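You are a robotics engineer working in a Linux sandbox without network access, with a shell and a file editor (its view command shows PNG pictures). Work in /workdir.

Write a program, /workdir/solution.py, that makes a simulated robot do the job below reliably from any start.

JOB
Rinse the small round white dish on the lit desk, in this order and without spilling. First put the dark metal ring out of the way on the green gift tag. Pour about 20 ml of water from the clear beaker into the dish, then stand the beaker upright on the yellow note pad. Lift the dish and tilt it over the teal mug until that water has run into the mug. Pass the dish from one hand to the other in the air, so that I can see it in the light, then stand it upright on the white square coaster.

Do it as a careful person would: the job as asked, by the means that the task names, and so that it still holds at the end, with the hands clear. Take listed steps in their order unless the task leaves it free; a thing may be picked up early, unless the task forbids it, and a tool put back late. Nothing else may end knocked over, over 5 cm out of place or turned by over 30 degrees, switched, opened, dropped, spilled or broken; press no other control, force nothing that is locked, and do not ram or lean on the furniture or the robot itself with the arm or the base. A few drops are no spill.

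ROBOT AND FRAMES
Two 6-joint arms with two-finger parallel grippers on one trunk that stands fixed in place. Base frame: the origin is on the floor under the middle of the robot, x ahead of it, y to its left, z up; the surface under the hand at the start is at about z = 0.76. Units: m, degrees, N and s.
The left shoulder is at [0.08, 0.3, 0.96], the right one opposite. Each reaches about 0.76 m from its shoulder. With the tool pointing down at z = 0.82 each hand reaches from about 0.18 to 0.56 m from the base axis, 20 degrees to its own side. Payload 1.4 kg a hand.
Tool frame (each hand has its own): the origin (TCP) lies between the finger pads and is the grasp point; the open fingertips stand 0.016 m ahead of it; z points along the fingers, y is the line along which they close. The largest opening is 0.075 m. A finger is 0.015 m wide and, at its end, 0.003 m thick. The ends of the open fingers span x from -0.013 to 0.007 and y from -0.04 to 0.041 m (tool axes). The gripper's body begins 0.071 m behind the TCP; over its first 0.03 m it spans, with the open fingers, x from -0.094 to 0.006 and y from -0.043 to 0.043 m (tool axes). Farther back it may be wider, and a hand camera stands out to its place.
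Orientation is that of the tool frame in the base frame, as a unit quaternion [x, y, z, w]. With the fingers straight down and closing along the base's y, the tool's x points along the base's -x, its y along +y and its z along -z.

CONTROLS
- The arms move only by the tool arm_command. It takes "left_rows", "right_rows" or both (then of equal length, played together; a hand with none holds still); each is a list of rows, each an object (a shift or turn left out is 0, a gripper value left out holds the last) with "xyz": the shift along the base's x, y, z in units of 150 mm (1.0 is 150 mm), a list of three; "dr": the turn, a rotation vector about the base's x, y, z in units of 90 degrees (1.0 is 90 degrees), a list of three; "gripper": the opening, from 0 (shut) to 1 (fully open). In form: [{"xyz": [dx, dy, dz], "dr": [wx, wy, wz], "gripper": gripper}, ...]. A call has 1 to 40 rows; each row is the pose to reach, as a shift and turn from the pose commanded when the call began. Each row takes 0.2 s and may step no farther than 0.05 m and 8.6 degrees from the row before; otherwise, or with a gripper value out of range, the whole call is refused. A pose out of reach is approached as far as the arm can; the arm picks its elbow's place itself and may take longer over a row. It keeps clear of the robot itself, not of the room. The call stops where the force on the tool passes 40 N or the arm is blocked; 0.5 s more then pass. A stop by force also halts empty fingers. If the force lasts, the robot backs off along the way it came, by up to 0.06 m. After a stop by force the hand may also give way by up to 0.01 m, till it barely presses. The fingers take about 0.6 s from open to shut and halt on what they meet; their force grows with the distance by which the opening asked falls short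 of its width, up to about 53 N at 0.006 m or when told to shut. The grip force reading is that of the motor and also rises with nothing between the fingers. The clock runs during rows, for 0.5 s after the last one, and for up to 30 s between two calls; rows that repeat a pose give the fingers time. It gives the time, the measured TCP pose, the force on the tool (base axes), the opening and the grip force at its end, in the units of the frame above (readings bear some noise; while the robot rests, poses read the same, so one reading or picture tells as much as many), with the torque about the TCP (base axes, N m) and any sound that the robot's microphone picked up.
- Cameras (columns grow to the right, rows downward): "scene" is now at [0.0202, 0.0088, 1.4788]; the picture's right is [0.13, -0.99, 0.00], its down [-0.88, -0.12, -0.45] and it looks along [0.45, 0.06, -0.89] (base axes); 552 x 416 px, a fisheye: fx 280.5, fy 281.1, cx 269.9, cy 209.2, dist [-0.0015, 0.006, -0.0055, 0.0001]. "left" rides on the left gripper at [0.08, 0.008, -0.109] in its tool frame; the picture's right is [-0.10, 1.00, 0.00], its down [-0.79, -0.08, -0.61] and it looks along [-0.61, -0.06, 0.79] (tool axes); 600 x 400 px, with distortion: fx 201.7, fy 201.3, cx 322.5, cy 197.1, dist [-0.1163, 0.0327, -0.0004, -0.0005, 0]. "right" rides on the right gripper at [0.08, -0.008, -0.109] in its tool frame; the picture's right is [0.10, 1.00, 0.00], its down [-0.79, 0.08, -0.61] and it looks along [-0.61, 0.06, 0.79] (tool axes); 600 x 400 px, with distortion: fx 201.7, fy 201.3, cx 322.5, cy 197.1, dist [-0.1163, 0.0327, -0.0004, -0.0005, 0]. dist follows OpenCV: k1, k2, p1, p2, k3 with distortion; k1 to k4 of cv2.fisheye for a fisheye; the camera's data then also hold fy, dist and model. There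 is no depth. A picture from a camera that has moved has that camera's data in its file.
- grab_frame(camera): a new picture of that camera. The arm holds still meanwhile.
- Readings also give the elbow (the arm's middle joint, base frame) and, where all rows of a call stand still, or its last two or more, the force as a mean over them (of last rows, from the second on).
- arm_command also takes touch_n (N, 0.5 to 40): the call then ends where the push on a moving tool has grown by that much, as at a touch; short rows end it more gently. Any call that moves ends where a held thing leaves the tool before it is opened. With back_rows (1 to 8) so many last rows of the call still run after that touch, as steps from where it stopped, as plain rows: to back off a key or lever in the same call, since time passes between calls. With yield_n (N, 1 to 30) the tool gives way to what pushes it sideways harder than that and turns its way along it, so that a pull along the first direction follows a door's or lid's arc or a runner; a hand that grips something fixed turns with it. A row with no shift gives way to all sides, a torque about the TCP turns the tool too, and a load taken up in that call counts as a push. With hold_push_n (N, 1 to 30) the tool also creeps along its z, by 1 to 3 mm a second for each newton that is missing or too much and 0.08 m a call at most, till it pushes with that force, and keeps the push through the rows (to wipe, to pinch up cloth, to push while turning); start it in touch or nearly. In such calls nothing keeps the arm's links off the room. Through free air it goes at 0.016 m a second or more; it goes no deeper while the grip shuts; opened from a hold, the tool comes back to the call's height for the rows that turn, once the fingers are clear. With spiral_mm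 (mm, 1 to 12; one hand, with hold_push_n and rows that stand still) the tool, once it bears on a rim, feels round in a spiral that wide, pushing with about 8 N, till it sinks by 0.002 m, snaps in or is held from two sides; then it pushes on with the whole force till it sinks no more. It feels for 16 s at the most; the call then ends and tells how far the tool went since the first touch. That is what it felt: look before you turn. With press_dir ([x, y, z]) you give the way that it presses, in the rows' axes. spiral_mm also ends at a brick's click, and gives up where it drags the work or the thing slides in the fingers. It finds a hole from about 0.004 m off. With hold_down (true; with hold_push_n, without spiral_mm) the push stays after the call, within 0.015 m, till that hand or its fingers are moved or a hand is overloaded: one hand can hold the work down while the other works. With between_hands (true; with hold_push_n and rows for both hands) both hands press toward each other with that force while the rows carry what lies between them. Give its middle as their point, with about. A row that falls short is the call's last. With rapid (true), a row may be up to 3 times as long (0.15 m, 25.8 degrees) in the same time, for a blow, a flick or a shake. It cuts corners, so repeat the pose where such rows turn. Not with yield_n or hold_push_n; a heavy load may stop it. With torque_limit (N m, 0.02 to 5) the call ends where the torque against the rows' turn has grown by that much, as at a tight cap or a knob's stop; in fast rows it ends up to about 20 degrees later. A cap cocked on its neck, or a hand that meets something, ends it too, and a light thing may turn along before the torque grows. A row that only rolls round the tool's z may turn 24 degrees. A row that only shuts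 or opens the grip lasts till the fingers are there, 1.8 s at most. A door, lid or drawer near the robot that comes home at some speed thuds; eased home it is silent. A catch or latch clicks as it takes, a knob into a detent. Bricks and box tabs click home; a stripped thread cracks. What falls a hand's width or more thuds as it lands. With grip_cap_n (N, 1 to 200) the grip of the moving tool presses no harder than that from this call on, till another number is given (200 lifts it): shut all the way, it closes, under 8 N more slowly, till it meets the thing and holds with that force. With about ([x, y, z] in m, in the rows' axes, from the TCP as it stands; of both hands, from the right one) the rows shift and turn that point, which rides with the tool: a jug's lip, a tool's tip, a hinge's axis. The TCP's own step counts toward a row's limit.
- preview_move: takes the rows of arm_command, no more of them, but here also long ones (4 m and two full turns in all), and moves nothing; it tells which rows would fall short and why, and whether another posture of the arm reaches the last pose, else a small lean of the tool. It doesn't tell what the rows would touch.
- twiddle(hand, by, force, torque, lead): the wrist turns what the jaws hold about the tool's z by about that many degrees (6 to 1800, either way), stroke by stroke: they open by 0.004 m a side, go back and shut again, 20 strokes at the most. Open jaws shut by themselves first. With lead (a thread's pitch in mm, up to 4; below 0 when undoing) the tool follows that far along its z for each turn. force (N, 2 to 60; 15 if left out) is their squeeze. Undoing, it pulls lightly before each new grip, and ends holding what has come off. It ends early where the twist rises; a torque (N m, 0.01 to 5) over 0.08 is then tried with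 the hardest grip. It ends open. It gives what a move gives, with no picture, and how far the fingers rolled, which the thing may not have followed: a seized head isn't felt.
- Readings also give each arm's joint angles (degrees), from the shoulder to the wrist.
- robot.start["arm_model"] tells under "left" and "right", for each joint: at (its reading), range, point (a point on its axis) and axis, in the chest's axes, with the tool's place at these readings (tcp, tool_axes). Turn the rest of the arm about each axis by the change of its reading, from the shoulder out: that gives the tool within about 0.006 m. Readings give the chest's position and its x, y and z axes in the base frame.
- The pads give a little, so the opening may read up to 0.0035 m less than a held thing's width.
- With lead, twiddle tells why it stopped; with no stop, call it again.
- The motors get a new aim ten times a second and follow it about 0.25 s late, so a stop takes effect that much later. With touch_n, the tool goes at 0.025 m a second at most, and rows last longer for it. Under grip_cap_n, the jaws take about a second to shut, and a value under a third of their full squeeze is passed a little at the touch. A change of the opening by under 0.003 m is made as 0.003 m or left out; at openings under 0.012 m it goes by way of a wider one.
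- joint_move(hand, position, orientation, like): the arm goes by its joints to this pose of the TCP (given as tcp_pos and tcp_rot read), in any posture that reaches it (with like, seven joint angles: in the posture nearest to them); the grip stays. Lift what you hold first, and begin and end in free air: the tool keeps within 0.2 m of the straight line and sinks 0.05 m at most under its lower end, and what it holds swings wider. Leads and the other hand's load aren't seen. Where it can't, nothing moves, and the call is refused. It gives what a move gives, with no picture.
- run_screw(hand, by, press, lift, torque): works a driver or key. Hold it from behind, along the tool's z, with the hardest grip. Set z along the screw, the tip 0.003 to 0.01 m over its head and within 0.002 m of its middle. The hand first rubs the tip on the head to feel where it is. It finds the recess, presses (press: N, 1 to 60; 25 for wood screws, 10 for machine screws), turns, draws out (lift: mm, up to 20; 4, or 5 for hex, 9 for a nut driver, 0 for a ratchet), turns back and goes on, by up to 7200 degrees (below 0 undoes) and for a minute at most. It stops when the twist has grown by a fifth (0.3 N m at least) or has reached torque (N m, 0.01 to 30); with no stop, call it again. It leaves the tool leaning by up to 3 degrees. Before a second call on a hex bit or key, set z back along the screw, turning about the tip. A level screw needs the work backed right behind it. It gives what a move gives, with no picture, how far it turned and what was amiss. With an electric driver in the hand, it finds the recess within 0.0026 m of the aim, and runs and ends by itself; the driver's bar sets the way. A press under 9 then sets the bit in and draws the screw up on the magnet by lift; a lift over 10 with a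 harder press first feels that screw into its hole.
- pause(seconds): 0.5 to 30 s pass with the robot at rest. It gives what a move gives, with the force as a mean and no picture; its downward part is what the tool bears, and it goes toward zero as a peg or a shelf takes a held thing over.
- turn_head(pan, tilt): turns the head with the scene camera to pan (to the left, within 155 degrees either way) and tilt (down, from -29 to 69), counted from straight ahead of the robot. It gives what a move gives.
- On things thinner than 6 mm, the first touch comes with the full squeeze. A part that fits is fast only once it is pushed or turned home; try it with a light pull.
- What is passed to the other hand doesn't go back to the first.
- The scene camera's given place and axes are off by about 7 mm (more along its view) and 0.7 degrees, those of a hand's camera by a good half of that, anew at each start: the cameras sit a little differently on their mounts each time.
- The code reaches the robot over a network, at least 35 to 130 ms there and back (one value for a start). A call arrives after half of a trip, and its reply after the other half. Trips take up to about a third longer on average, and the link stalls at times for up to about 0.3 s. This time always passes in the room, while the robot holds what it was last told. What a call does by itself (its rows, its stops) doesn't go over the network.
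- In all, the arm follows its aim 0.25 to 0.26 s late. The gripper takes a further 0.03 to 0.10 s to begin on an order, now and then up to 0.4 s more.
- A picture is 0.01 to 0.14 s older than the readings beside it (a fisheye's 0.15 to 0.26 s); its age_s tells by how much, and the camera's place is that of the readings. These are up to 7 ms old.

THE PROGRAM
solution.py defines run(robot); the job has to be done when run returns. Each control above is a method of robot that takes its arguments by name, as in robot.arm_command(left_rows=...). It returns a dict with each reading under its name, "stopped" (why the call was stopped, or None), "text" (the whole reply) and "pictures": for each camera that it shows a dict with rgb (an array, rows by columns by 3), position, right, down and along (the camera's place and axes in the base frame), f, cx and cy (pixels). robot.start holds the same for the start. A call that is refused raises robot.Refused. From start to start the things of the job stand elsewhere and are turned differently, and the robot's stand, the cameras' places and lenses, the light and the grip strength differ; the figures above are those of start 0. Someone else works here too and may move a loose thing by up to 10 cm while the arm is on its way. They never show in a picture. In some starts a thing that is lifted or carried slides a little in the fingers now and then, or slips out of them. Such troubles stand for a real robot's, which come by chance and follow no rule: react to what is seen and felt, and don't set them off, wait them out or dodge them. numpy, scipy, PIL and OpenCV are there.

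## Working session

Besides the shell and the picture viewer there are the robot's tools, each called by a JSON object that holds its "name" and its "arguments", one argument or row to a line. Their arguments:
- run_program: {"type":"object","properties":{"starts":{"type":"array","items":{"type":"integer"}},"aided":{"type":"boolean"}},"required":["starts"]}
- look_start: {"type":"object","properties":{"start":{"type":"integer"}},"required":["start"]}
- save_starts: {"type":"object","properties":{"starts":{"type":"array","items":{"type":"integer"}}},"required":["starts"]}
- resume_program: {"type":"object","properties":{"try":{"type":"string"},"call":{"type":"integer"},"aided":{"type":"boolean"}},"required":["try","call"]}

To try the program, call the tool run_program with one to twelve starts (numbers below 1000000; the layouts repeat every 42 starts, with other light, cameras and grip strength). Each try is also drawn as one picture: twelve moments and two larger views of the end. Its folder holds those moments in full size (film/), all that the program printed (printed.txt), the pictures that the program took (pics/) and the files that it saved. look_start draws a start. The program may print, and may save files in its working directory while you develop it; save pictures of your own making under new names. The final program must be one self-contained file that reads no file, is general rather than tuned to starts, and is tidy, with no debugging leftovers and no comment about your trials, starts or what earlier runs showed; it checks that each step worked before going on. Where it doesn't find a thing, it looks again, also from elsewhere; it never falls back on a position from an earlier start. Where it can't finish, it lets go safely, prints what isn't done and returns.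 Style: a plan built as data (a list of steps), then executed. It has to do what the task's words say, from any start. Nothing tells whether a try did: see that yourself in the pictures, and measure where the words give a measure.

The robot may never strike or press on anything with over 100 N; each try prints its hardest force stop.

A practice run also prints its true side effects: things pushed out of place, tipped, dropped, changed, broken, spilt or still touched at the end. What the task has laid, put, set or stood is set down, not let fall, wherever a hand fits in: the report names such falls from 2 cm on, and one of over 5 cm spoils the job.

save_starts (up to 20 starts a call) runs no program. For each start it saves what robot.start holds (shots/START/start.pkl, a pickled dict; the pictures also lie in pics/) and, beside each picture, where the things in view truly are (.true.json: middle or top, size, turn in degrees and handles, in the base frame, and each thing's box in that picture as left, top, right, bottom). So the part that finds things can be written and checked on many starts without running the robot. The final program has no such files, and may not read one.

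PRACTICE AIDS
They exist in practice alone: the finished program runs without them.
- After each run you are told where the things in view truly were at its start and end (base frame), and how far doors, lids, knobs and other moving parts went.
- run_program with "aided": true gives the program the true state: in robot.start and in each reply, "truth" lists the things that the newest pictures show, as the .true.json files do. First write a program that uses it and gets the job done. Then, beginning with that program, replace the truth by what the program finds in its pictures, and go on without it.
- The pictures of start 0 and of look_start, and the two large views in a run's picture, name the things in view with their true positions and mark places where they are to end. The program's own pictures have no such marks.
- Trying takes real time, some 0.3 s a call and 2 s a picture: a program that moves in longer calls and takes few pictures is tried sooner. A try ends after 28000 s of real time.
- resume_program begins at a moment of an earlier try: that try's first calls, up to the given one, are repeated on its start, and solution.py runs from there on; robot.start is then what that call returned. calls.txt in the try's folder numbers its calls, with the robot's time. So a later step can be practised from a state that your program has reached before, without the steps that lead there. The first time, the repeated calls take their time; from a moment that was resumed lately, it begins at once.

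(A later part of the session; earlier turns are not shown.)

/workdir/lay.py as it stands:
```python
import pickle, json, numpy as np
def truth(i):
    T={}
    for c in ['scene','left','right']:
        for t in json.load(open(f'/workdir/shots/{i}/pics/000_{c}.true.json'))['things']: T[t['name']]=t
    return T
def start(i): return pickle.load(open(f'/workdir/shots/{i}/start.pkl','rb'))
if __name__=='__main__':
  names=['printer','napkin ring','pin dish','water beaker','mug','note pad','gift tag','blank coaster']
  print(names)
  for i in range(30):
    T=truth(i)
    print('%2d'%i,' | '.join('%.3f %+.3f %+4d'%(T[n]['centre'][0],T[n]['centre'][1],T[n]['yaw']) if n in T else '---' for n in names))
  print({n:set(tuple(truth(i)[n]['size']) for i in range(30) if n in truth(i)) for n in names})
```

```bash
cd /workdir; cat > cam.py <<'E'
import numpy as np, cv2
def axes(p): return np.array([p['right'],p['down'],p['along']],float).T
def project(p,P):
    P=np.atleast_2d(np.asarray(P,float)); q=(P-np.asarray(p['position']))@axes(p)
    d=np.asarray(p['dist'])
    if p['model']=='fisheye':
        r=np.hypot(q[:,0],q[:,1])+1e-12; th=np.arctan2(r,q[:,2]); t2=th*th
        k=th*(1+t2*(d[0]+t2*(d[1]+t2*(d[2]+t2*d[3]))))/r
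        x,y=q[:,0]*k,q[:,1]*k
    else:
        a,b=q[:,0]/q[:,2],q[:,1]/q[:,2]; r2=a*a+b*b
        k=1+r2*(d[0]+r2*(d[1]+r2*d[4]))
        x=a*k+2*d[2]*a*b+d[3]*(r2+2*a*a); y=b*k+d[2]*(r2+2*b*b)+2*d[3]*a*b
    return np.c_[p['cx']+p['f']*x,p['cy']+p['fy']*y]
def rays(p,uv):
    uv=np.atleast_2d(np.asarray(uv,float)); K=np.array([[p['f'],0,p['cx']],[0,p['fy'],p['cy']],[0,0,1.]])
    d=np.asarray(p['dist'],float)
    if p['model']=='fisheye': n=cv2.fisheye.undistortPoints(uv[:,None,:],K,d)[:,0]
    else: n=cv2.undistortPointsIter(uv[:,None,:],K,d,None,None,(3,50,1e-9))[:,0]
    r=np.c_[n,np.ones(len(n))]@axes(p).T
    return r/np.linalg.norm(r,axis=1,keepdims=True)
def onplane(p,uv,z):
    r=rays(p,uv); o=np.asarray(p['position']); return o+r*((z-o[2])/r[:,2])[:,None]
E
python3 - <<'E'
from lay import *; from cam import *
ims=[]
for i in [0,5,6,9]:
    s=start(i); p=s['pictures']['scene']; im=p['rgb'][:,:,::-1]
    big=cv2.resize(im,None,fx=3,fy=3,interpolation=cv2.INTER_CUBIC)
    cv2.imwrite(f'v/b{i}.png',big)
E
```

```text
(no output)
```

View /workdir/v/b6.png

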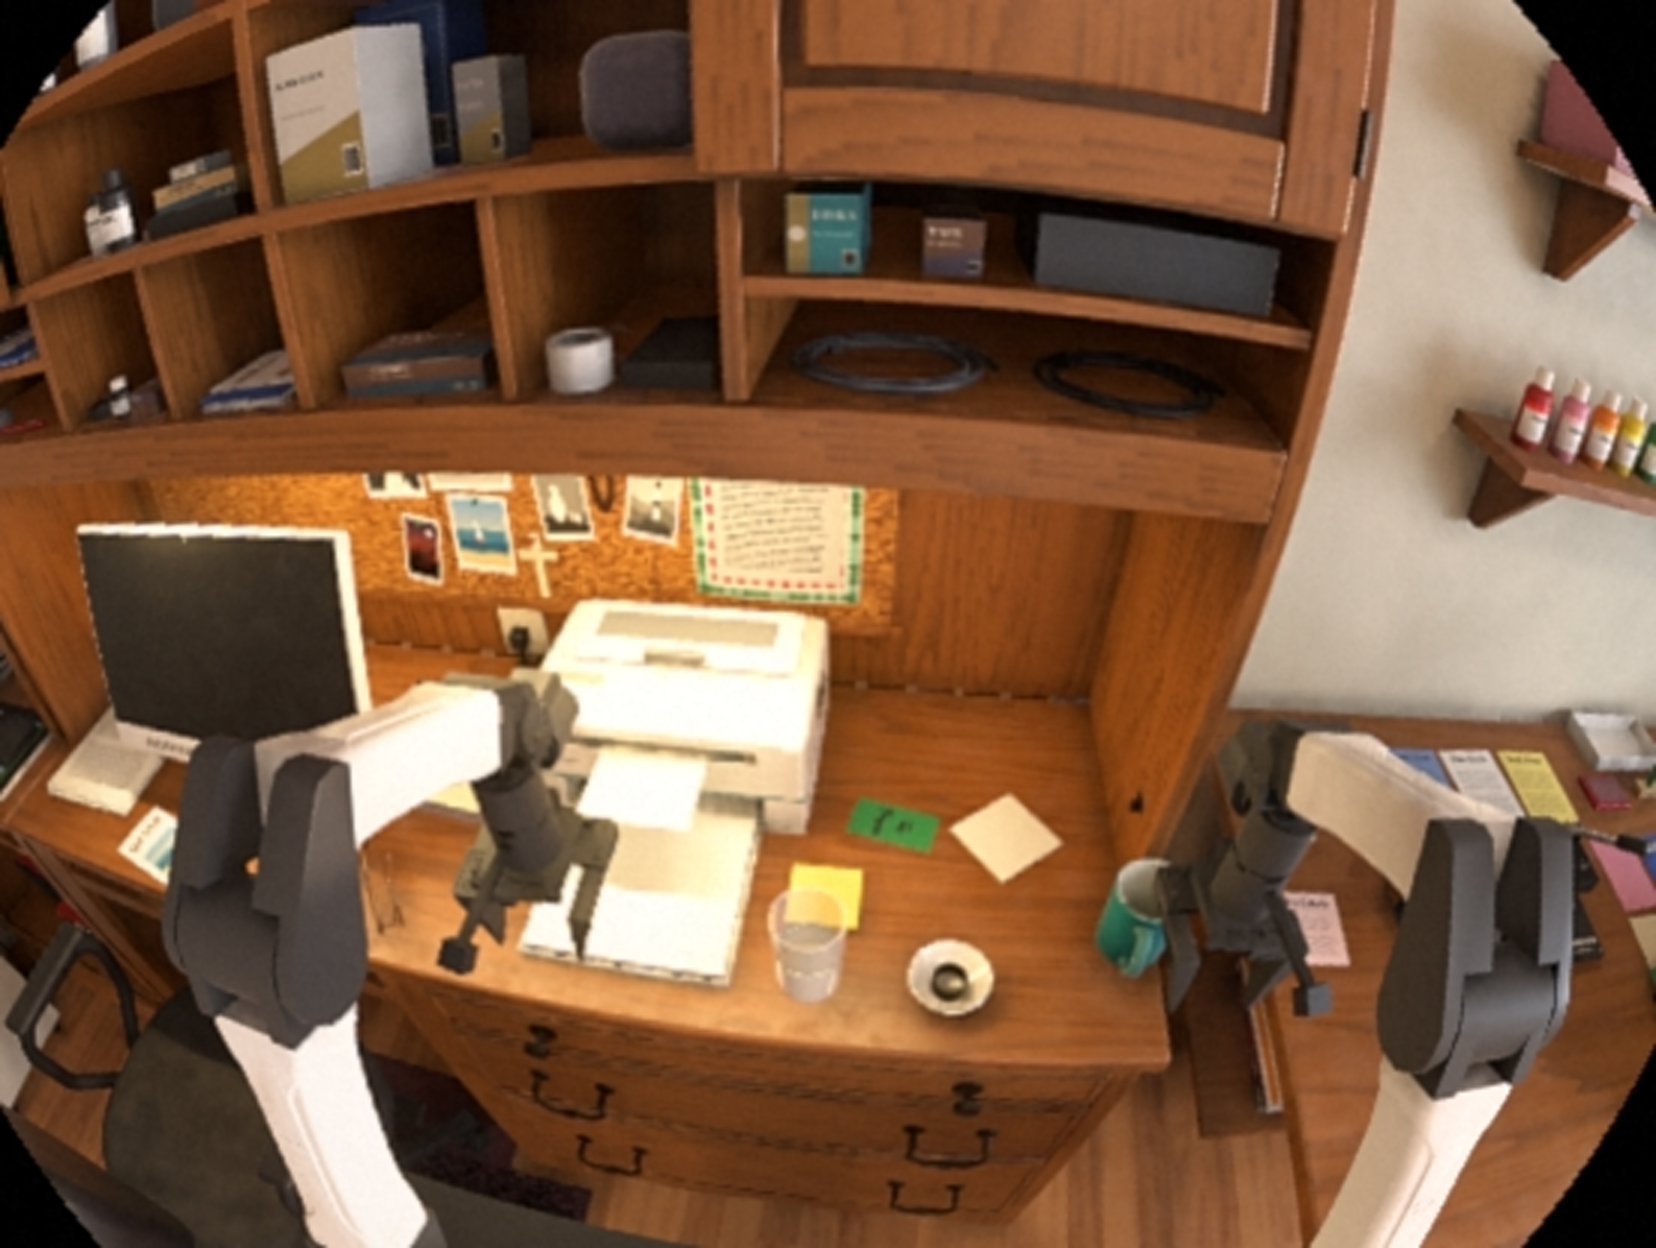

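View /workdir/v/b5.png

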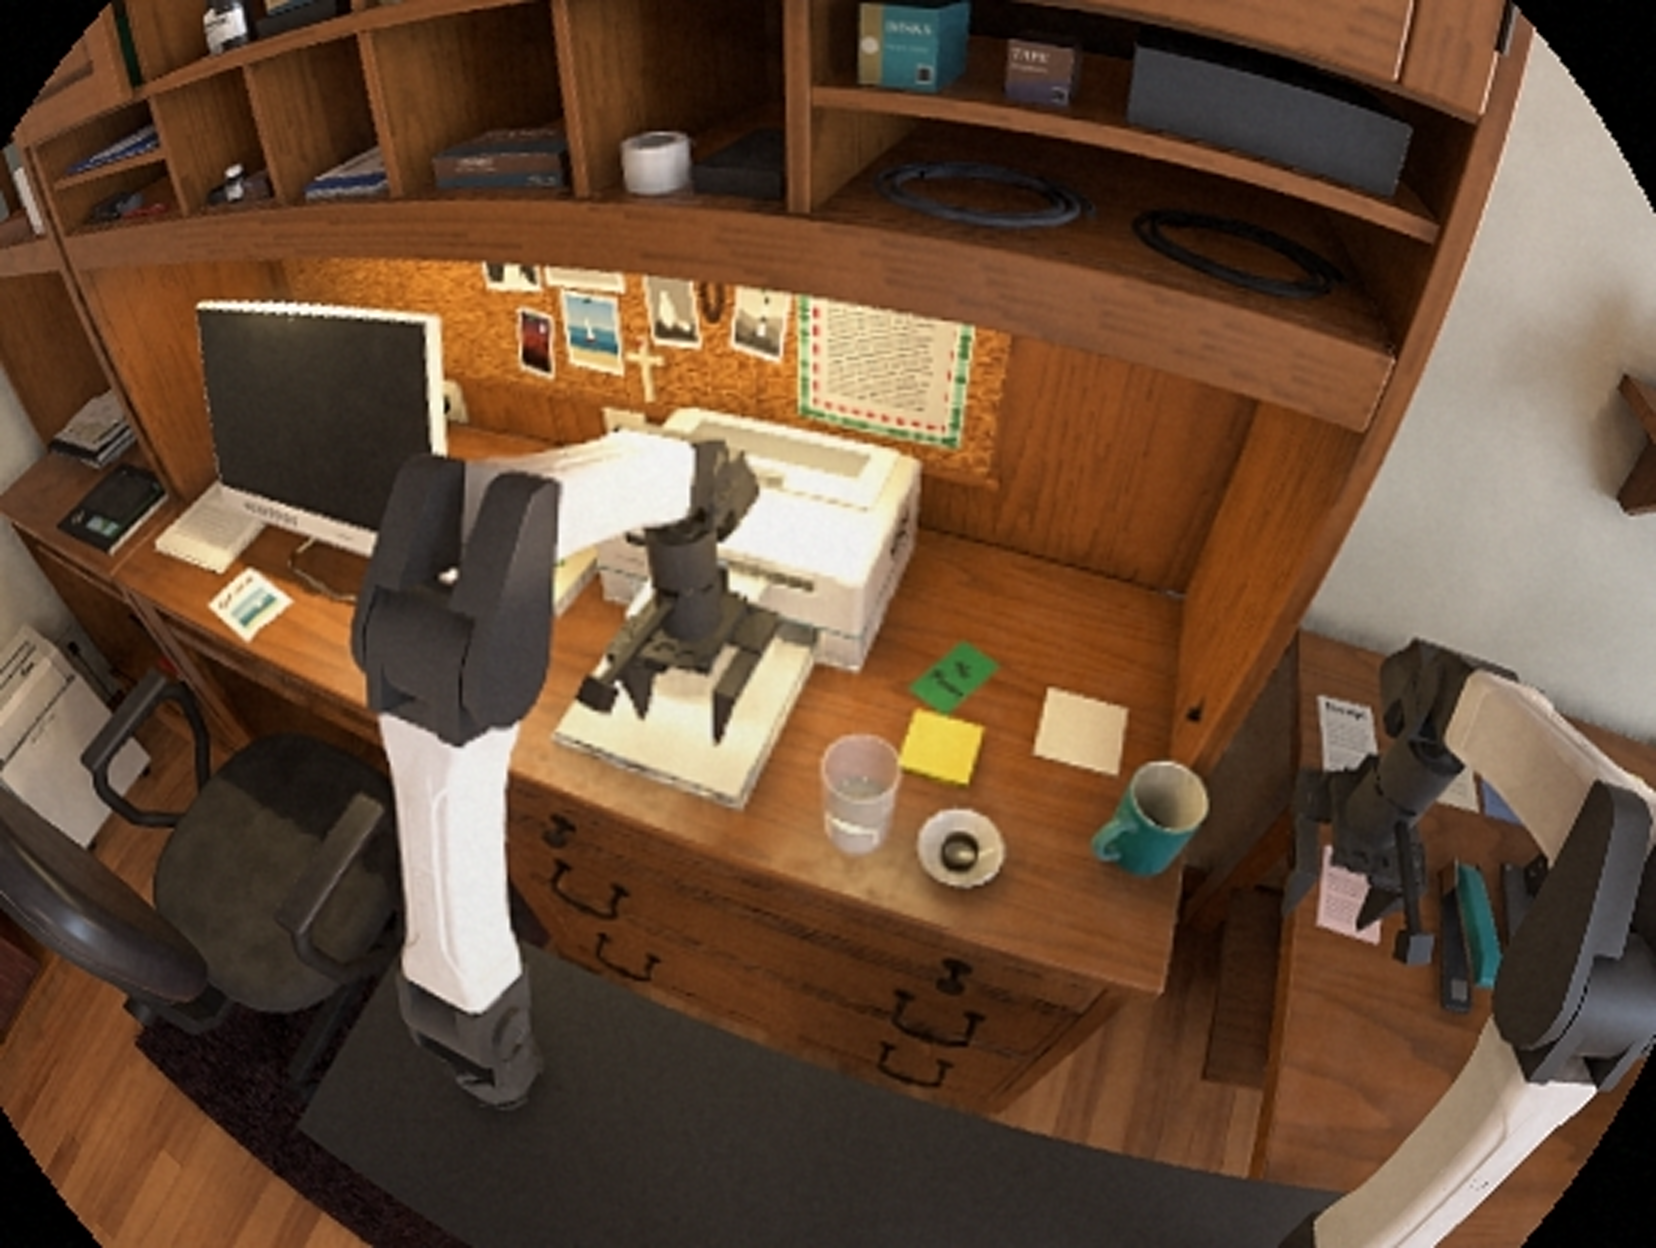

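```bash
cd /workdir; python3 - <<'E'
from lay import *; from cam import *
np.set_printoptions(precision=3,suppress=True)
p6=start(6)['pictures']['scene']; p5=start(5)['pictures']['scene']
d6=np.array([0.47,-0.07,0]); d5=np.array([0.42,0.03,0])
f=lambda u:(np.array(u)+.5)/3-.5
def tri(a,b):
    A=np.zeros((3,3));B=np.zeros(3)
    for p,d,u in((p6,d6,a),(p5,d5,b)):
        r=rays(p,f(u))[0];M=np.eye(3)-np.outer(r,r);A+=M;B+=M@(p['position']-d)
    return np.linalg.solve(A,B)
for n,a,b in [('desk corner',(1168,1060),(1162,992)),('back inner',(1088,705),(1183,598)),('val bot',(1268,520),(1366,430)),('val top',(1285,452),(1392,358)),('pr fr bot',(805,832),(860,668)),('pr fr top',(805,750),(865,578)),('tray fr',(728,982),(743,808)),('switch',(1137,800),(1195,712))]:
    print(n,tri(a,b),onplane(p6,f(a),.76)[0]-d6,onplane(p5,f(b),.76)[0]-d5)
print('dish',onplane(p6,f((950,977)),.787)[0]-d6,onplane(p5,f((960,848)),.787)[0]-d5)
print('wall front',onplane(p5,f((1170,765)),.76)[0]-d5)
for z in (.80,.82,.84,.86): print('sheet',z,onplane(p6,f([(693,828),(578,815),(705,758)]),z)-d6)
print('front edge',onplane(p6,f([(600,1010),(900,1055)]),.76)-d6)
E
```

```text
desk corner [-0.071 -0.231  0.755] [-0.076 -0.23   0.76 ] [-0.07  -0.229  0.76 ]
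back inner [ 0.375 -0.175  0.833] [ 0.452 -0.201  0.76 ] [ 0.467 -0.195  0.76 ]
val bot [ 0.057 -0.169  1.276] [ 1.07  -0.698  0.76 ] [ 1.104 -0.568  0.76 ]
val top [ 0.048 -0.163  1.329] [ 1.461 -0.896  0.76 ] [ 1.525 -0.718  0.76 ]
pr fr bot [0.166 0.158 0.8  ] [0.193 0.162 0.76 ] [0.203 0.168 0.76 ]
pr fr top [0.147 0.155 0.95 ] [0.327 0.178 0.76 ] [0.344 0.21  0.76 ]
tray fr [-0.031  0.208  0.792] [-0.014  0.214  0.76 ] [-0.013  0.218  0.76 ]
switch [ 0.131 -0.175  0.921] [ 0.278 -0.243  0.76 ] [ 0.278 -0.223  0.76 ]
dish [ 0.    -0.005  0.787] [ 0.005 -0.     0.787]
wall front [ 0.193 -0.2    0.76 ]
sheet 0.8 [[0.15  0.281 0.8  ]
 [0.147 0.416 0.8  ]
 [0.258 0.29  0.8  ]]
sheet 0.82 [[0.134 0.275 0.82 ]
 [0.131 0.406 0.82 ]
 [0.239 0.284 0.82 ]]
sheet 0.84 [[0.118 0.269 0.84 ]
 [0.116 0.397 0.84 ]
 [0.22  0.278 0.84 ]]
sheet 0.86 [[0.102 0.264 0.86 ]
 [0.1   0.388 0.86 ]
 [0.201 0.273 0.86 ]]
front edge [[-0.069  0.334  0.76 ]
 [-0.076  0.038  0.76 ]]
```

```bash
cd /workdir; cat > kin.py <<'E'
import numpy as np
from scipy.spatial.transform import Rotation as Rot
SIDE={'left':-1,'right':1}
def rx(a): c,s=np.cos(np.radians(a)),np.sin(np.radians(a)); return np.array([[1,0,0],[0,c,-s],[0,s,c]])
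def ry(a): c,s=np.cos(np.radians(a)),np.sin(np.radians(a)); return np.array([[c,0,s],[0,1,0],[-s,0,c]])
def rz(a): c,s=np.cos(np.radians(a)),np.sin(np.radians(a)); return np.array([[c,-s,0],[s,c,0],[0,0,1]])
L1,L2,L3,BEND=0.264,0.2522,0.074,13.76
WR=np.array([-0.044,0,-0.1663])
def fk(hand,q):
    s=SIDE[hand]; Z=rz(s*q[0]); base=np.array([0.06,-s*0.3,0.96])
    sh=base+Z@[0.02,0,0]; el=sh+Z@ry(q[1])@[0,0,L1]; p5=el+Z@ry(q[1]+q[3]-BEND)@[0,0,L2]
    A=Z@ry(q[1]+q[3]+q[4]); w=p5+A@[0,0,L3]; R=A@rx(s*(q[5]-90))@rz(s*q[6])
    return w-R@WR,R
def ik(hand,p,R):
    s=SIDE[hand]; w=p+R@WR-np.array([0.06,-s*0.3,0.96]); yaw=np.degrees(np.arctan2(w[1],w[0]))
    M=rz(-yaw)@R; a=np.degrees(-np.arcsin(M[1,2])); phi=np.degrees(np.arctan2(M[0,2],M[2,2]))%360; b=np.degrees(np.arctan2(M[1,0],M[1,1]))
    r=np.hypot(w[0],w[1])-0.02-L3*np.sin(np.radians(phi)); h=w[2]-L3*np.cos(np.radians(phi))
    d=np.hypot(r,h); c=(d*d-L1*L1-L2*L2)/(2*L1*L2)
    if abs(c)>1: return None
    e=np.arccos(c); q2=np.degrees(np.arctan2(r,h)-np.arctan2(L2*np.sin(e),L1+L2*np.cos(e))); q4=np.degrees(e)+BEND
    return np.array([s*yaw,q2,0,q4,phi-q2-q4,90+s*a,s*b])
def tool(heading,pitch,roll=0): return rz(heading)@ry(90+pitch)@rz(roll)
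if __name__=='__main__':
    from lay import *
    np.set_printoptions(precision=4,suppress=True)
    for i in (0,6):
      s=start(i)
      for h in SIDE:
        p,R=fk(h,s[h+'_joint angles']); print(p,s[h+'_tcp_pos'],Rot.from_matrix(R).as_quat(),s[h+'_tcp_rot'],ik(h,p,R))
    for pit in (0,10,20,30,45): print(pit,ik('left',np.array([.47,.17,.81]),tool(-20,pit)),ik('left',np.array([.37,.13,.81]),tool(-25,pit)))
E
python3 kin.py
cat > solution.py <<'E'
import sys, os, pickle, time
import numpy as np
def run(robot):
    print(os.getcwd(), os.listdir('.'), os.path.exists('/workdir/kin.py'), sys.version)
    print([a for a in dir(robot) if not a.startswith('_')])
    t=time.time()
    r=robot.turn_head(pan=0,tilt=55); print(r['text'], list(r['pictures']), time.time()-t); t=time.time()
    r=robot.arm_command(left_rows=[{'xyz':[0,0,0.2*(i+1)]} for i in range(3)]); print(r['text'], list(r['pictures']), r.keys(), time.time()-t); t=time.time()
    r=robot.pause(seconds=1); print(r['text'], list(r['pictures']), time.time()-t); t=time.time()
    r=robot.grab_frame(camera='left'); print(r['text'], list(r['pictures']), r.keys(), time.time()-t); t=time.time()
    print(r.get('truth'))
    r=robot.preview_move(left_rows=[{'xyz':[3,0,0]}]); print(r['text'], r.keys(), time.time()-t); t=time.time()
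    r=robot.arm_command(left_rows=[{'xyz':[0,0,0],'gripper':0.0}],right_rows=[{'gripper':0.5}]); print(r['text'], list(r['pictures']), time.time()-t); t=time.time()
    r=robot.grab_frame(camera='left')
    r=robot.grab_frame(camera='right')
E
```

```text
[0.399  0.2999 0.8851] [0.3989, 0.3, 0.8849] [0.0052 1.     0.0044 0.0044] [0.005, 1.0, 0.004, 0.004] [ 0.3 26.7  0.  93.2 59.6 90.5 -0.3]
[ 0.398  -0.3032  0.8847] [0.3979, -0.3031, 0.8845] [ 0.      1.     -0.0035  0.0017] [-0.001, 1.0, -0.003, 0.002] [-0.3 26.8  0.  93.2 59.8 90.4 -0.3]
[0.3944 0.3005 0.8893] [0.3942, 0.301, 0.8892] [-0.      1.     -0.0026 -0.0052] [0.0, 1.0, -0.003, -0.005] [-0.2 26.5  0.  92.7 61.4 89.7 -0.2]
[ 0.3968 -0.297   0.8835] [0.3969, -0.2968, 0.8837] [-0.0061  1.      0.0026 -0.    ] [-0.006, 1.0, 0.003, 0.001] [ 0.4 26.8  0.  93.5 59.7 89.7 -0.3]
0 [  16.0764   57.8548    0.      148.1466 -116.0013   86.0764    0.    ] [  32.0488   68.9255    0.      162.0177 -140.9433   97.0488   -0.    ]
10 [ 16.2218  44.8264   0.     150.0199 -94.8249  86.2793  -0.657 ] [  31.6878   50.7738    0.      166.1869 -116.8935   96.5857    1.1665]
20 [ 16.4165  33.5543   0.     147.9261 -71.4443  86.6329  -1.227 ] [ 31.2203  31.3411   0.     165.5948 -86.8269  95.8438   2.1349]
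30 [ 16.6396  26.3239   0.     142.3021 -48.5832  87.0902  -1.6816] [ 30.7063  17.759    0.     160.5004 -58.136   94.9398   2.8603]
45 [ 16.9869  23.7396   0.     129.1096 -17.8095  87.8699  -2.1316] [ 29.9489  11.3653   0.     147.8348 -24.0931  93.4972   3.5037]
```

{"name": "run_program", "arguments": {
  "starts": [0],
  "aided": true
}}

```text
start 0: the program ran to its end; ended at 5 s after 8 calls; force stops 0; side effects: none; picture: runs/003_start0/film.png
truly, at the start (base frame, m): napkin ring middle [0.47, 0.03, 0.773], turned -90.0 degrees; gift tag middle [0.699, 0.128, 0.761], turned -168.0 degrees; water beaker middle [0.47, 0.17, 0.815], turned -90.0 degrees; pin dish middle [0.47, 0.03, 0.773], turned -90.0 degrees; note pad middle [0.565, 0.165, 0.766], turned -90.0 degrees; mug middle [0.477, -0.115, 0.807], turned 60.0 degrees; blank coaster middle [0.679, -0.014, 0.762], turned 77.0 degrees; bookplate middle [0.55, -0.4, 0.761], turned -94.0 degrees; copy paper stack middle [0.587, 0.36, 0.776], turned -90.0 degrees; stapler head middle [0.518, -0.54, 0.808], turned to -0.0 degrees (shut 0.0, open 12.0); desk light switch middle [0.638, -0.158, 0.866], slid to 0.012 (shut 0.0, open 0.012); stapler middle [0.52, -0.54, 0.78], turned -90.0 degrees; desk top drawer middle [0.597, 0.223, 0.663], slid to 0.0 (shut 0.0, open 0.368); printer test page button middle [0.68, 0.465, 0.912], slid to -0.0 (shut 0.0, open 0.002); printer power button middle [0.68, 0.495, 0.912], slid to -0.0 (shut 0.0, open 0.002); printer middle [0.661, 0.36, 0.834], turned -90.0 degrees
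truly, at the end (base frame, m): napkin ring middle [0.47, 0.03, 0.773], turned -90.0 degrees; gift tag middle [0.699, 0.128, 0.761], turned -168.0 degrees; water beaker middle [0.47, 0.17, 0.815], turned -90.0 degrees; pin dish middle [0.47, 0.03, 0.773], turned -90.0 degrees; note pad middle [0.565, 0.165, 0.766], turned -90.0 degrees; mug middle [0.477, -0.115, 0.807], turned 60.0 degrees; blank coaster middle [0.679, -0.014, 0.762], turned 77.0 degrees; bookplate middle [0.55, -0.4, 0.761], turned -94.0 degrees; stapler head middle [0.518, -0.54, 0.808], turned to -0.0 degrees (shut 0.0, open 12.0); copy paper stack middle [0.587, 0.36, 0.776], turned -90.0 degrees; desk light switch middle [0.638, -0.158, 0.866], slid to 0.012 (shut 0.0, open 0.012); stapler middle [0.52, -0.54, 0.78], turned -90.0 degrees; printer test page button middle [0.68, 0.465, 0.912], slid to -0.0 (shut 0.0, open 0.002); printer power button middle [0.68, 0.495, 0.912], slid to -0.0 (shut 0.0, open 0.002); desk top drawer middle [0.597, 0.223, 0.663], slid to 0.0 (shut 0.0, open 0.368); printer middle [0.661, 0.36, 0.834], turned -90.0 degrees
truly, parts that move: stapler head turns from 0 (shut) to 12 (open) degrees: -0 at the start, -0 to -0 on the way, -0 at the end; desk light switch slides from 0 (shut) to 12 (open) mm: 12 at the start, 12 to 12 on the way, 12 at the end; desk top drawer slides from 0 (shut) to 368 (open) mm: 0 at the start, 0 to 0 on the way, 0 at the end; printer test page button slides from 0 (shut) to 2 (open) mm: -0 at the start, -0 to -0 on the way, -0 at the end; printer power button slides from 0 (shut) to 2 (open) mm: -0 at the start, -0 to -0 on the way, -0 at the end
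: [[0.466, -0.54, 0.834]], 'moves': 'turns', 'axis': [0.0, -1.0, 0.0], 'pivot': [0.59, -0.54, 0.79], 'now': -0.0, 'shut_open': [0.0, 12.0]}, {'name': 'copy paper stack', 'centre': [0.587, 0.36, 0.776], 'size': [0.216, 0.279, 0.009], 'yaw': -90.0, 'tilt': 0, 'foot_top_z': [0.772, 0.781]}, {'name': 'desk light switch', 'centre': [0.638, -0.158, 0.866], 'handles': [[0.638, -0.157, 0.866]], 'moves': 'slides', 'axis': [-1.0, 0.0, 0.0], 'now': 0.012, 'shut_open': [0.0, 0.012]}, {'name': 'stapler', 'centre': [0.52, -0.54, 0.78], 'size': [0.042, 0.17, 0.04], 'yaw': -90.0, 'tilt': 0, 'foot_top_z': [0.76, 0.8]}, {'name': 'printer power button', 'centre': [0.68, 0.495, 0.912], 'handles': [[0.68, 0.495, 0.914]], 'moves': 'slides', 'axis': [0.0, 0.0, -1.0], 'now': -0.0, 'shut_open': [0.0, 0.002]}, {'name': 'desk top drawer', 'centre': [0.597, 0.223, 0.663], 'handles': [[0.37, 0.452, 0.68], [0.37, -0.004, 0.68]], 'moves': 'slides', 'axis': [-1.0, 0.0, 0.0], 'now': 0.0, 'shut_open': [0.0, 0.368]}, {'name': 'printer', 'centre': [0.661, 0.36, 0.834], 'size': [0.33, 0.438, 0.148], 'yaw': -90.0, 'tilt': 0, 'foot_top_z': [0.76, 0.908]}, {'name': 'folded receipt', 'centre': [0.75, -0.4, 0.761], 'size': [0.08, 0.14, 0.002], 'yaw': -87.0, 'tilt': 0, 'foot_top_z': [0.76, 0.762]}]
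left hand would fall short: row 1 (row 1: joint 4 at its end (1 is at the shoulder); short by 0.394 m and 0.0 degrees; no clear posture reaches the last pose from here) dict_keys(['stopped', 'text', 'left hand would fall short', 'truth', 'pictures']) 0.15651774406433105
clock: 5.1
left_tcp_pos: [0.3985, 0.2996, 0.9713]
left_tcp_rot: [0.006, 1.0, 0.004, -0.003]
left_force: [-0.4, 0.3, -1.1]
left_mean force: [2.72, 0.1, -0.72]
left_ft_torque: [-0.02, -0.04, -0.02]
left_finger_gap: 0.0
left_finger_force: 40.8
left_joint angles: [0.4, 25.0, 0.0, 76.0, 79.2, 90.5, -0.3]
left_elbow: [0.1919, 0.2988, 1.1991]
right_tcp_pos: [0.3979, -0.3035, 0.8845]
right_tcp_rot: [0.0, 1.0, -0.003, 0.002]
right_force: [-0.1, 0.0, 0.2]
right_mean force: [-0.15, 0.06, -0.01]
right_ft_torque: [0.0, 0.01, -0.01]
right_finger_gap: 0.038
right_finger_force: 0.0
right_joint angles: [-0.3, 26.8, 0.0, 93.2, 59.8, 90.4, -0.4]
right_elbow: [0.1991, -0.3008, 1.196]
left joints allow a turn about the tool's z of: [120.0, -120.0]
right joints allow a turn about the tool's z of: [120.0, -120.0]
chest position: [-0.0, 0.0, 0.9601]
chest axes: [[1.0, 0.0, 0.0], [0.0, 1.0, 0.0], [0.0, 0.0, 1.0]]
head pan, tilt: [0.0, 54.9] [] 0.7543184757232666
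```

```bash
cd /workdir/runs/003_start0; ls -R . | head -40; cat calls.txt; cut -c1-260 printed.txt | grep -v -E "^(right_|chest|left_elbow|left_ft)" | head -70
```

```text
.:
calls.txt
film
film.png
pics
printed.txt
solution.py

./film:
00_0s.png
01_0s.png
02_0s.png
03_5s.png
04_5s.png
05_5s.png
06_5s.png
07_5s.png
08_5s.png
09_5s.png
10_5s.png
11_5s.png

./pics:
000_left.json
000_left.png
000_right.json
000_right.png
000_scene.json
000_scene.png
004_left.json
004_left.png
008_left.json
008_left.png
009_right.json
009_right.png
1 1.1 s turn_head
2 2.3 s arm_command
3 3.8 s pause
4 3.9 s grab_frame
5 3.9 s preview_move
6 5.1 s arm_command
7 5.1 s grab_frame
8 5.2 s grab_frame
/workdir/runs/003_start0 ['.link', 'solution.py', 'printed.txt', 'pics'] True 3.13.15 (main, Aug  5 2026, 12:25:43) [GCC 15.3.0]
['Refused', 'start']
clock: 1.1
left_tcp_pos: [0.3989, 0.2998, 0.8849]
left_tcp_rot: [0.005, 1.0, 0.004, 0.004]
left_force: [-0.1, -0.7, 0.8]
left_finger_gap: 0.0751
left_finger_force: 0.0
left_joint angles: [0.3, 26.7, 0.0, 93.2, 59.6, 90.5, -0.3]
head pan, tilt: [0.0, 54.9] [] 0.7796685695648193
clock: 2.3
left_tcp_pos: [0.3985, 0.299, 0.9702]
left_tcp_rot: [0.006, 1.0, 0.004, -0.003]
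left_force: [0.3, -0.7, -2.7]
left_finger_gap: 0.0751
left_finger_force: 0.0
left_joint angles: [0.4, 25.2, 0.0, 76.0, 79.2, 90.5, -0.3]
left joints allow a turn about the tool's z of: [120.0, -120.0]
head pan, tilt: [0.0, 54.9] [] dict_keys(['stopped', 'text', 'clock', 'left_tcp_pos', 'left_tcp_rot', 'left_force', 'left_ft_torque', 'left_finger_gap', 'left_finger_force', 'left_joint angles', 'left_elbow', 'right_tcp_pos', 'right_tcp_rot', 'right_force', 'r
clock: 3.8
left_tcp_pos: [0.3986, 0.2991, 0.9702]
left_tcp_rot: [0.006, 1.0, 0.004, -0.003]
left_force: [0.3, -0.1, -1.6]
left_mean force: [0.09, 0.34, -1.92]
left_finger_gap: 0.0751
left_finger_force: 0.1
left_joint angles: [0.4, 25.2, 0.0, 76.0, 79.2, 90.5, -0.3]
head pan, tilt: [0.0, 54.9] [] 0.8762834072113037
taken ['left'] dict_keys(['stopped', 'text', 'taken', 'truth', 'pictures']) 0.5864074230194092
[{'name': 'napkin ring', 'centre': [0.47, 0.03, 0.773], 'size': [0.036, 0.034, 0.018], 'yaw': -90.0, 'tilt': 0, 'foot_top_z': [0.764, 0.782]}, {'name': 'gift tag', 'centre': [0.699, 0.128, 0.761], 'size': [0.055, 0.1, 0.001], 'yaw': -168.0, 'tilt': 0, 'foot_to
left hand would fall short: row 1 (row 1: joint 4 at its end (1 is at the shoulder); short by 0.394 m and 0.0 degrees; no clear posture reaches the last pose from here) dict_keys(['stopped', 'text', 'left hand would fall short', 'truth', 'pictures']) 0.1565177
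clock: 5.1
left_tcp_pos: [0.3985, 0.2996, 0.9713]
left_tcp_rot: [0.006, 1.0, 0.004, -0.003]
left_force: [-0.4, 0.3, -1.1]
left_mean force: [2.72, 0.1, -0.72]
left_finger_gap: 0.0
left_finger_force: 40.8
left_joint angles: [0.4, 25.0, 0.0, 76.0, 79.2, 90.5, -0.3]
left joints allow a turn about the tool's z of: [120.0, -120.0]
right joints allow a turn about the tool's z of: [120.0, -120.0]
head pan, tilt: [0.0, 54.9] [] 0.7543184757232666
```

```bash
cd /workdir; cat > mont.py <<'E'
import sys, cv2, numpy as np
def mont(ims,cols,scale=1,labels=None):
    ims=[cv2.resize(i,None,fx=scale,fy=scale,interpolation=cv2.INTER_CUBIC if scale>1 else cv2.INTER_AREA) if scale!=1 else i.copy() for i in ims]
    h=max(i.shape[0] for i in ims); w=max(i.shape[1] for i in ims)
    rows=(len(ims)+cols-1)//cols; M=np.zeros((rows*h,cols*w,3),np.uint8)
    for k,i in enumerate(ims):
        if labels: cv2.putText(i,str(labels[k]),(4,16),0,0.55,(0,0,0),3); cv2.putText(i,str(labels[k]),(4,16),0,0.55,(0,255,255),1)
        M[k//cols*h:k//cols*h+i.shape[0],k%cols*w:k%cols*w+i.shape[1]]=i
    return M
if __name__=='__main__':
    cols=int(sys.argv[1]); scale=float(sys.argv[2]); fs=sys.argv[3:]
    cv2.imwrite('/workdir/v/m.png',mont([cv2.imread(f) for f in fs],cols,scale,[f.split('/')[-1][:-4] for f in fs]))
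E
python3 mont.py 2 1.3 runs/003_start0/pics/00[489]*.png runs/003_start0/film/11_5s.png
```

```text
(no output)
```

View /workdir/v/m.png

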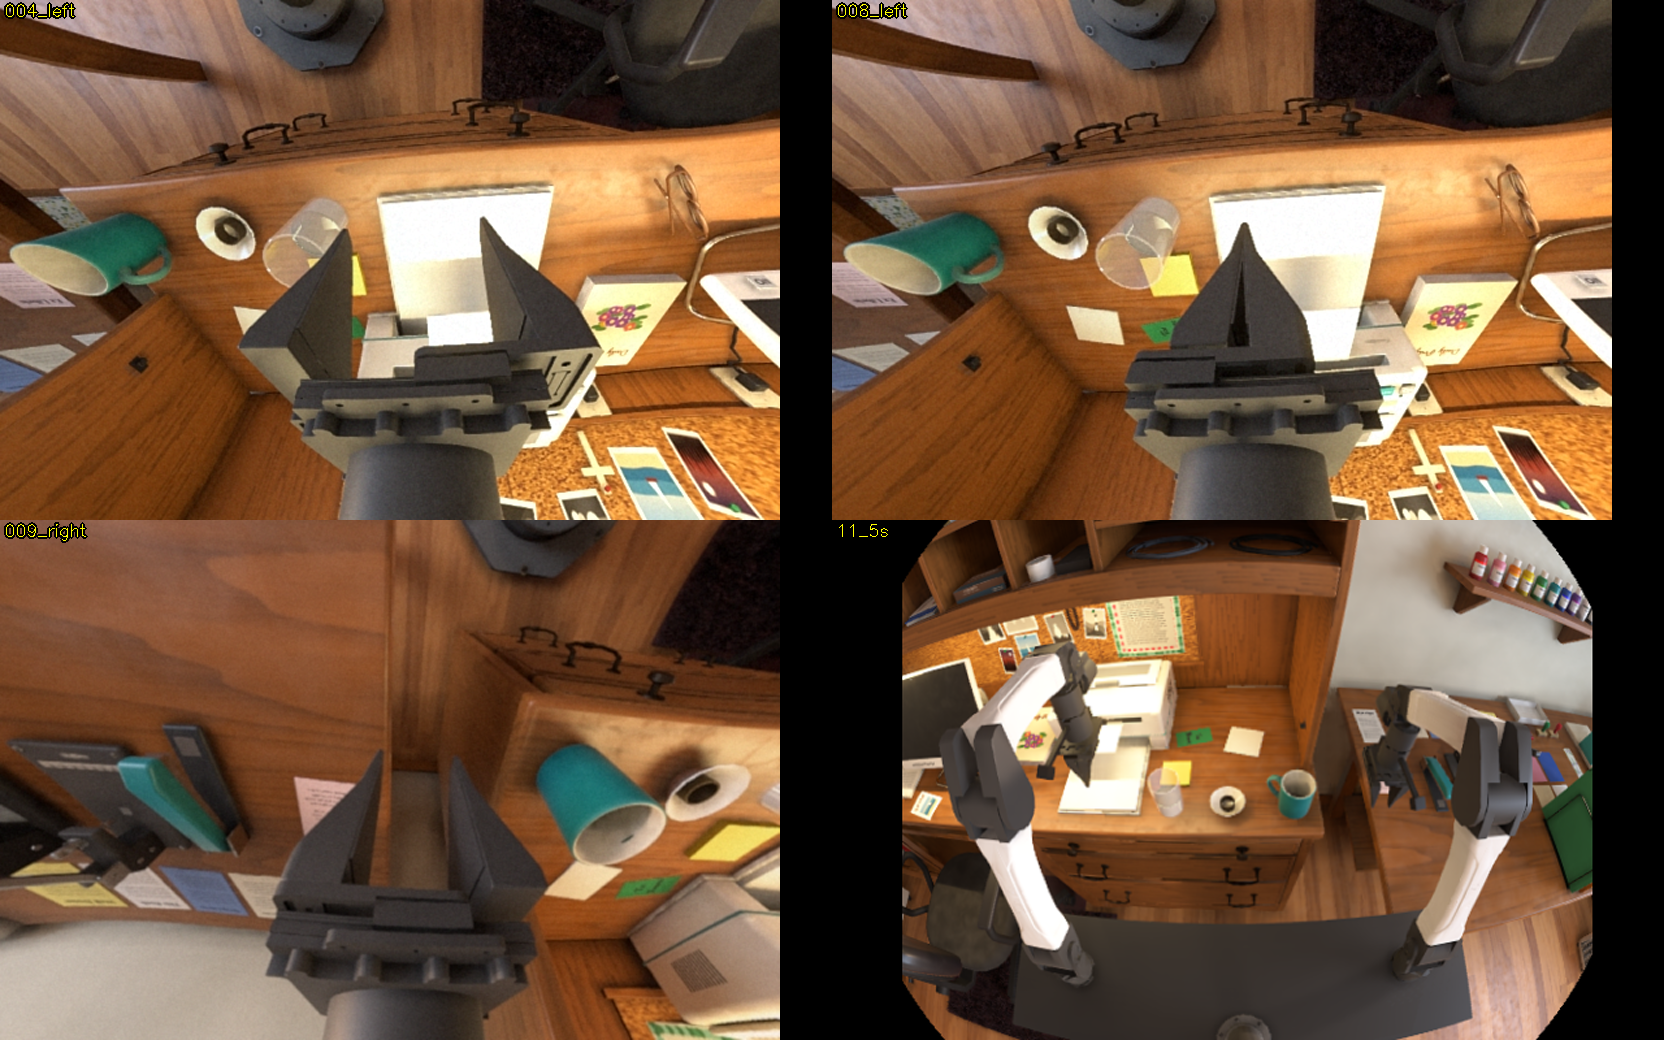

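```bash
cd /workdir; cat > dev.py <<'E'
import numpy as np, pickle, cv2
from kin import *
np.set_printoptions(precision=4,suppress=True,linewidth=200)
def rv(R): return Rot.from_matrix(R).as_rotvec(degrees=True)
def rm(v): return Rot.from_rotvec(v,degrees=True).as_matrix()
class Dev:
    def __init__(s,robot,fresh=True):
        s.r=robot; s.last=robot.start; s.n=0; s.log=open('log.txt','w'); s.truth={}
        s.cmd={h:s.pose(h) for h in SIDE}
        s.note(robot.start)
    def note(s,r):
        for t in r.get('truth') or []: s.truth[t['name']]=t
    def p(s,*a): print(*a,file=s.log,flush=True)
    def pose(s,h): return np.array(s.last[h+'_tcp_pos']),Rot.from_quat(s.last[h+'_tcp_rot']).as_matrix()
    def go(s,speed=0.03,turn=6,grip=None,hold=0,**kw):
        goals={h:kw.pop(h) for h in SIDE if h in kw}
        n=1
        for h,(p,R) in goals.items():
            n=max(n,np.linalg.norm(p-s.cmd[h][0])/speed*1.5,np.linalg.norm(rv(R@s.cmd[h][1].T))/turn*1.4)
        n=int(np.ceil(n)); u=np.arange(1,n+1)/n; u=0.8*(3*u*u-2*u**3)+0.2*u; u=np.r_[u,[1]*hold]
        done=0
        for c in range(0,len(u),40):
            rows={}
            for h,(p,R) in goals.items():
                dp=p-s.cmd[h][0]; dr=rv(R@s.cmd[h][1].T)
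                rows[h+'_rows']=[dict(xyz=list(dp*(t-done)/0.15),dr=list(dr*(t-done)/90),**({} if grip is None else {'gripper':grip})) for t in u[c:c+40]]
            s.last=s.r.arm_command(**rows,**kw); done=u[c:c+40][-1]
            if s.last['stopped']: break
        for h,g in goals.items():
            m=s.pose(h); s.cmd[h]=m if s.last['stopped'] else g
            s.p('go',h,'t',s.last['clock'],'to',g[0],'err mm',(m[0]-g[0])*1000,'deg',rv(m[1]@g[1].T).round(1),'F',s.last[h+'_force'],'gap',s.last[h+'_finger_gap'],s.last[h+'_finger_force'],s.last['stopped'],s.last.get('sound',''))
    def grip(s,h,g,**kw):
        s.last=s.r.arm_command(**{h+'_rows':[{'gripper':g}]*2},**kw); s.p('grip',h,g,s.last[h+'_finger_gap'],s.last[h+'_finger_force'],s.pose(h)[0],s.last['stopped'])
    def shot(s,c,tag=''):
        r=s.r.grab_frame(camera=c); s.note(r); p=r['pictures'][c]; s.n+=1
        name='s%02d_%s_%s'%(s.n,c,tag)
        pickle.dump(dict(pic=p,truth=dict(s.truth),seen=r.get('truth'),read={k:v for k,v in s.last.items() if k not in('pictures','text','truth')}),open(name+'.pkl','wb'))
        cv2.imwrite(name+'.png',p['rgb'][:,:,::-1]); return p
    def at(s,n): return np.array(s.truth[n]['centre'])
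E
cat > solution.py <<'E'
import sys; sys.path.insert(0,'/workdir')
from dev import *
A=np.array
def run(robot):
    d=Dev(robot); B=d.at('water beaker'); D=d.at('pin dish')
    robot.turn_head(pan=0,tilt=55)
    d.go(left=(A([.33,.25,.93]),tool(-15,60)),right=(A([.38,-.2,.97]),tool(20,80)))
    d.go(right=(A([D[0]+.01,D[1],.86]),tool(35,90)),hold=1); d.shot('right','dish')
    d.go(right=(A([D[0],D[1],.82]),tool(35,90)),hold=1); d.shot('right','dish')
    d.go(right=(A([D[0]-.04,D[1]-.04,.83]),tool(40,60)),hold=1); d.shot('right','dish')
    d.go(right=(A([D[0]-.08,D[1]-.07,.79]),tool(42,35)),hold=1); d.shot('right','dish')
    R=tool(-18,30); f=rz(-18)@[1,0,0]
    d.go(left=(A([B[0],B[1],.82])-f*.10,R),hold=1); d.shot('left','beak'); d.shot('right','grip'); d.shot('scene')
    d.go(left=(A([B[0],B[1],.815])-f*.06,R),hold=1); d.shot('left','beak')
    d.go(right=(A([B[0]-.13,B[1]-.13,.85]),tool(70,40)),hold=1); d.shot('right','grip')
    d.go(left=(A([B[0]-.08,B[1]+.0,.98]),tool(-20,30)),right=(A([B[0]-.16,B[1]-.13,1.02]),tool(70,38)),hold=1); d.shot('right','grip'); d.shot('left','grip');d.shot('scene')
    d.go(left=(A([B[0]-.08,B[1]+.0,.98]),tool(-20,30,90)),hold=1); d.shot('right','grip'); d.shot('scene')
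    d.grip('left',0);  d.shot('right','grip')
E
```

```text
(no output)
```

{"name": "run_program", "arguments": {
  "starts": [0],
  "aided": true
}}

```text
start 0: the program ran to its end; ended at 27 s after 27 calls; force stops 0; side effects: none; picture: runs/004_start0/film.png
truly, at the start (base frame, m): napkin ring middle [0.47, 0.03, 0.773], turned -90.0 degrees; gift tag middle [0.699, 0.128, 0.761], turned -168.0 degrees; water beaker middle [0.47, 0.17, 0.815], turned -90.0 degrees; pin dish middle [0.47, 0.03, 0.773], turned -90.0 degrees; note pad middle [0.565, 0.165, 0.766], turned -90.0 degrees; mug middle [0.477, -0.115, 0.807], turned 60.0 degrees; blank coaster middle [0.679, -0.014, 0.762], turned 77.0 degrees; bookplate middle [0.55, -0.4, 0.761], turned -94.0 degrees; copy paper stack middle [0.587, 0.36, 0.776], turned -90.0 degrees; stapler head middle [0.518, -0.54, 0.808], turned to -0.0 degrees (shut 0.0, open 12.0); desk light switch middle [0.638, -0.158, 0.866], slid to 0.012 (shut 0.0, open 0.012); stapler middle [0.52, -0.54, 0.78], turned -90.0 degrees; desk top drawer middle [0.597, 0.223, 0.663], slid to 0.0 (shut 0.0, open 0.368); printer test page button middle [0.68, 0.465, 0.912], slid to -0.0 (shut 0.0, open 0.002); printer power button middle [0.68, 0.495, 0.912], slid to -0.0 (shut 0.0, open 0.002); printer middle [0.661, 0.36, 0.834], turned -90.0 degrees
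truly, at the end (base frame, m): napkin ring middle [0.47, 0.03, 0.773], turned -90.0 degrees; gift tag middle [0.699, 0.128, 0.761], turned -168.0 degrees; water beaker middle [0.47, 0.17, 0.815], turned -90.0 degrees; pin dish middle [0.47, 0.03, 0.773], turned -90.0 degrees; note pad middle [0.565, 0.165, 0.766], turned -90.0 degrees; mug middle [0.564, -0.103, 0.807], turned 60.0 degrees; blank coaster middle [0.679, -0.014, 0.762], turned 77.0 degrees; copy paper stack middle [0.587, 0.36, 0.776], turned -90.0 degrees; desk top drawer middle [0.597, 0.223, 0.663], slid to 0.0 (shut 0.0, open 0.368); printer test page button middle [0.68, 0.465, 0.912], slid to -0.0 (shut 0.0, open 0.002); desk light switch middle [0.638, -0.158, 0.866], slid to 0.012 (shut 0.0, open 0.012); printer middle [0.661, 0.36, 0.834], turned -90.0 degrees; printer power button middle [0.68, 0.495, 0.912], slid to -0.0 (shut 0.0, open 0.002)
truly, parts that move: stapler head turns from 0 (shut) to 12 (open) degrees: -0 at the start, -0 to -0 on the way, -0 at the end; desk light switch slides from 0 (shut) to 12 (open) mm: 12 at the start, 12 to 12 on the way, 12 at the end; desk top drawer slides from 0 (shut) to 368 (open) mm: 0 at the start, 0 to 0 on the way, 0 at the end; printer test page button slides from 0 (shut) to 2 (open) mm: -0 at the start, -0 to -0 on the way, -0 at the end; printer power button slides from 0 (shut) to 2 (open) mm: -0 at the start, -0 to -0 on the way, -0 at the end; desk middle drawer slides from 0 (shut) to 368 (open) mm: 0 at the start, 0 to 0 on the way, 0 at the end; printer toner lid turns from 0 (shut) to 80 (open) degrees: -0 at the start, -0 to -0 on the way, -0 at the end
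```

```bash
cd /workdir; cat runs/004_start0/log.txt; python3 - <<'E'
import glob,pickle
for f in sorted(glob.glob('runs/004_start0/s*.pkl')):
    d=pickle.load(open(f,'rb')); print(f[-22:],d['read']['clock'],d['truth']['mug']['centre'])
E
python3 mont.py 2 1.5 runs/004_start0/s0[1-5]*.png runs/004_start0/s08*.png
```

```text
go left t 3.3 to [0.33 0.25 0.93] err mm [0.3 1.6 0. ] deg [0.1 0.7 0.6] F [3.4, -2.0, -0.4] gap 0.0751 0.0 None 
go right t 3.3 to [ 0.38 -0.2   0.97] err mm [ 0.6 -1.  -5. ] deg [-0.4  1.  -0.6] F [3.7, 1.5, -0.8] gap 0.0751 0.0 None 
go right t 6.0 to [0.48 0.03 0.86] err mm [-12.3 -51.8  35. ] deg [ 4.7 -7.  -3.9] F [-2.9, -2.0, -1.5] gap 0.0751 0.1 None 
go right t 7.4 to [0.47 0.03 0.82] err mm [-26.3 -61.7  24.5] deg [ 1.3 -2.3 -3.8] F [8.3, 5.2, 0.1] gap 0.0751 0.2 None 
go right t 9.8 to [ 0.43 -0.01  0.83] err mm [-27.2 -61.   23.4] deg [ 2.6 -0.7 -4.1] F [3.7, 1.7, 0.2] gap 0.0751 0.1 None 
go right t 11.8 to [ 0.39 -0.04  0.79] err mm [-25.  -60.1  30.4] deg [ 4.1 -0.5 -2.9] F [0.2, 2.1, 2.3] gap 0.0751 0.1 None 
go left t 14.2 to [0.3749 0.2009 0.82  ] err mm [ 2.7057 -0.8017  3.4   ] deg [-0.2 -0.7 -0.1] F [-0.1, 0.9, 2.1] gap 0.0751 0.0 None 
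go left t 15.7 to [0.4129 0.1885 0.815 ] err mm [-0.1366  0.359   3.1   ] deg [-0.  -0.7 -0.3] F [-1.9, 1.1, 2.3] gap 0.0751 0.1 None 
go right t 17.9 to [0.34 0.04 0.85] err mm [-27.3 -65.1  21.2] deg [ 3.3  2.3 -3.6] F [0.2, -0.6, -3.4] gap 0.0751 0.2 None 
go left t 20.5 to [0.39 0.17 0.98] err mm [-0.2  0.6 -6.4] deg [ 0.2  0.4 -0.1] F [0.3, 0.4, -1.9] gap 0.0751 0.0 None 
go right t 20.5 to [0.31 0.04 1.02] err mm [-27.6 -62.3  21.6] deg [ 3.2  2.  -2.6] F [0.7, -0.1, -2.1] gap 0.0751 0.1 None 
go left t 25.6 to [0.39 0.17 0.98] err mm [ 1.1 -0.5  0.3] deg [-0.4  0.5  0.3] F [2.6, -1.7, 1.0] gap 0.0751 0.1 None 
grip left 0 0.0 39.3 [0.3904 0.1705 0.9797] None
rt0/s01_right_dish.pkl 6.0 [0.564, -0.103, 0.807]
rt0/s02_right_dish.pkl 7.4 [0.564, -0.103, 0.807]
rt0/s03_right_dish.pkl 9.8 [0.564, -0.103, 0.807]
rt0/s04_right_dish.pkl 11.8 [0.564, -0.103, 0.807]
art0/s05_left_beak.pkl 14.2 [0.564, -0.103, 0.807]
rt0/s06_right_grip.pkl 14.2 [0.564, -0.103, 0.807]
_start0/s07_scene_.pkl 14.2 [0.564, -0.103, 0.807]
art0/s08_left_beak.pkl 15.7 [0.564, -0.103, 0.807]
rt0/s09_right_grip.pkl 17.9 [0.564, -0.103, 0.807]
rt0/s10_right_grip.pkl 20.5 [0.564, -0.103, 0.807]
art0/s11_left_grip.pkl 20.5 [0.564, -0.103, 0.807]
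_start0/s12_scene_.pkl 20.5 [0.564, -0.103, 0.807]
rt0/s13_right_grip.pkl 25.6 [0.564, -0.103, 0.807]
_start0/s14_scene_.pkl 25.6 [0.564, -0.103, 0.807]
rt0/s15_right_grip.pkl 27.1 [0.564, -0.103, 0.807]
```

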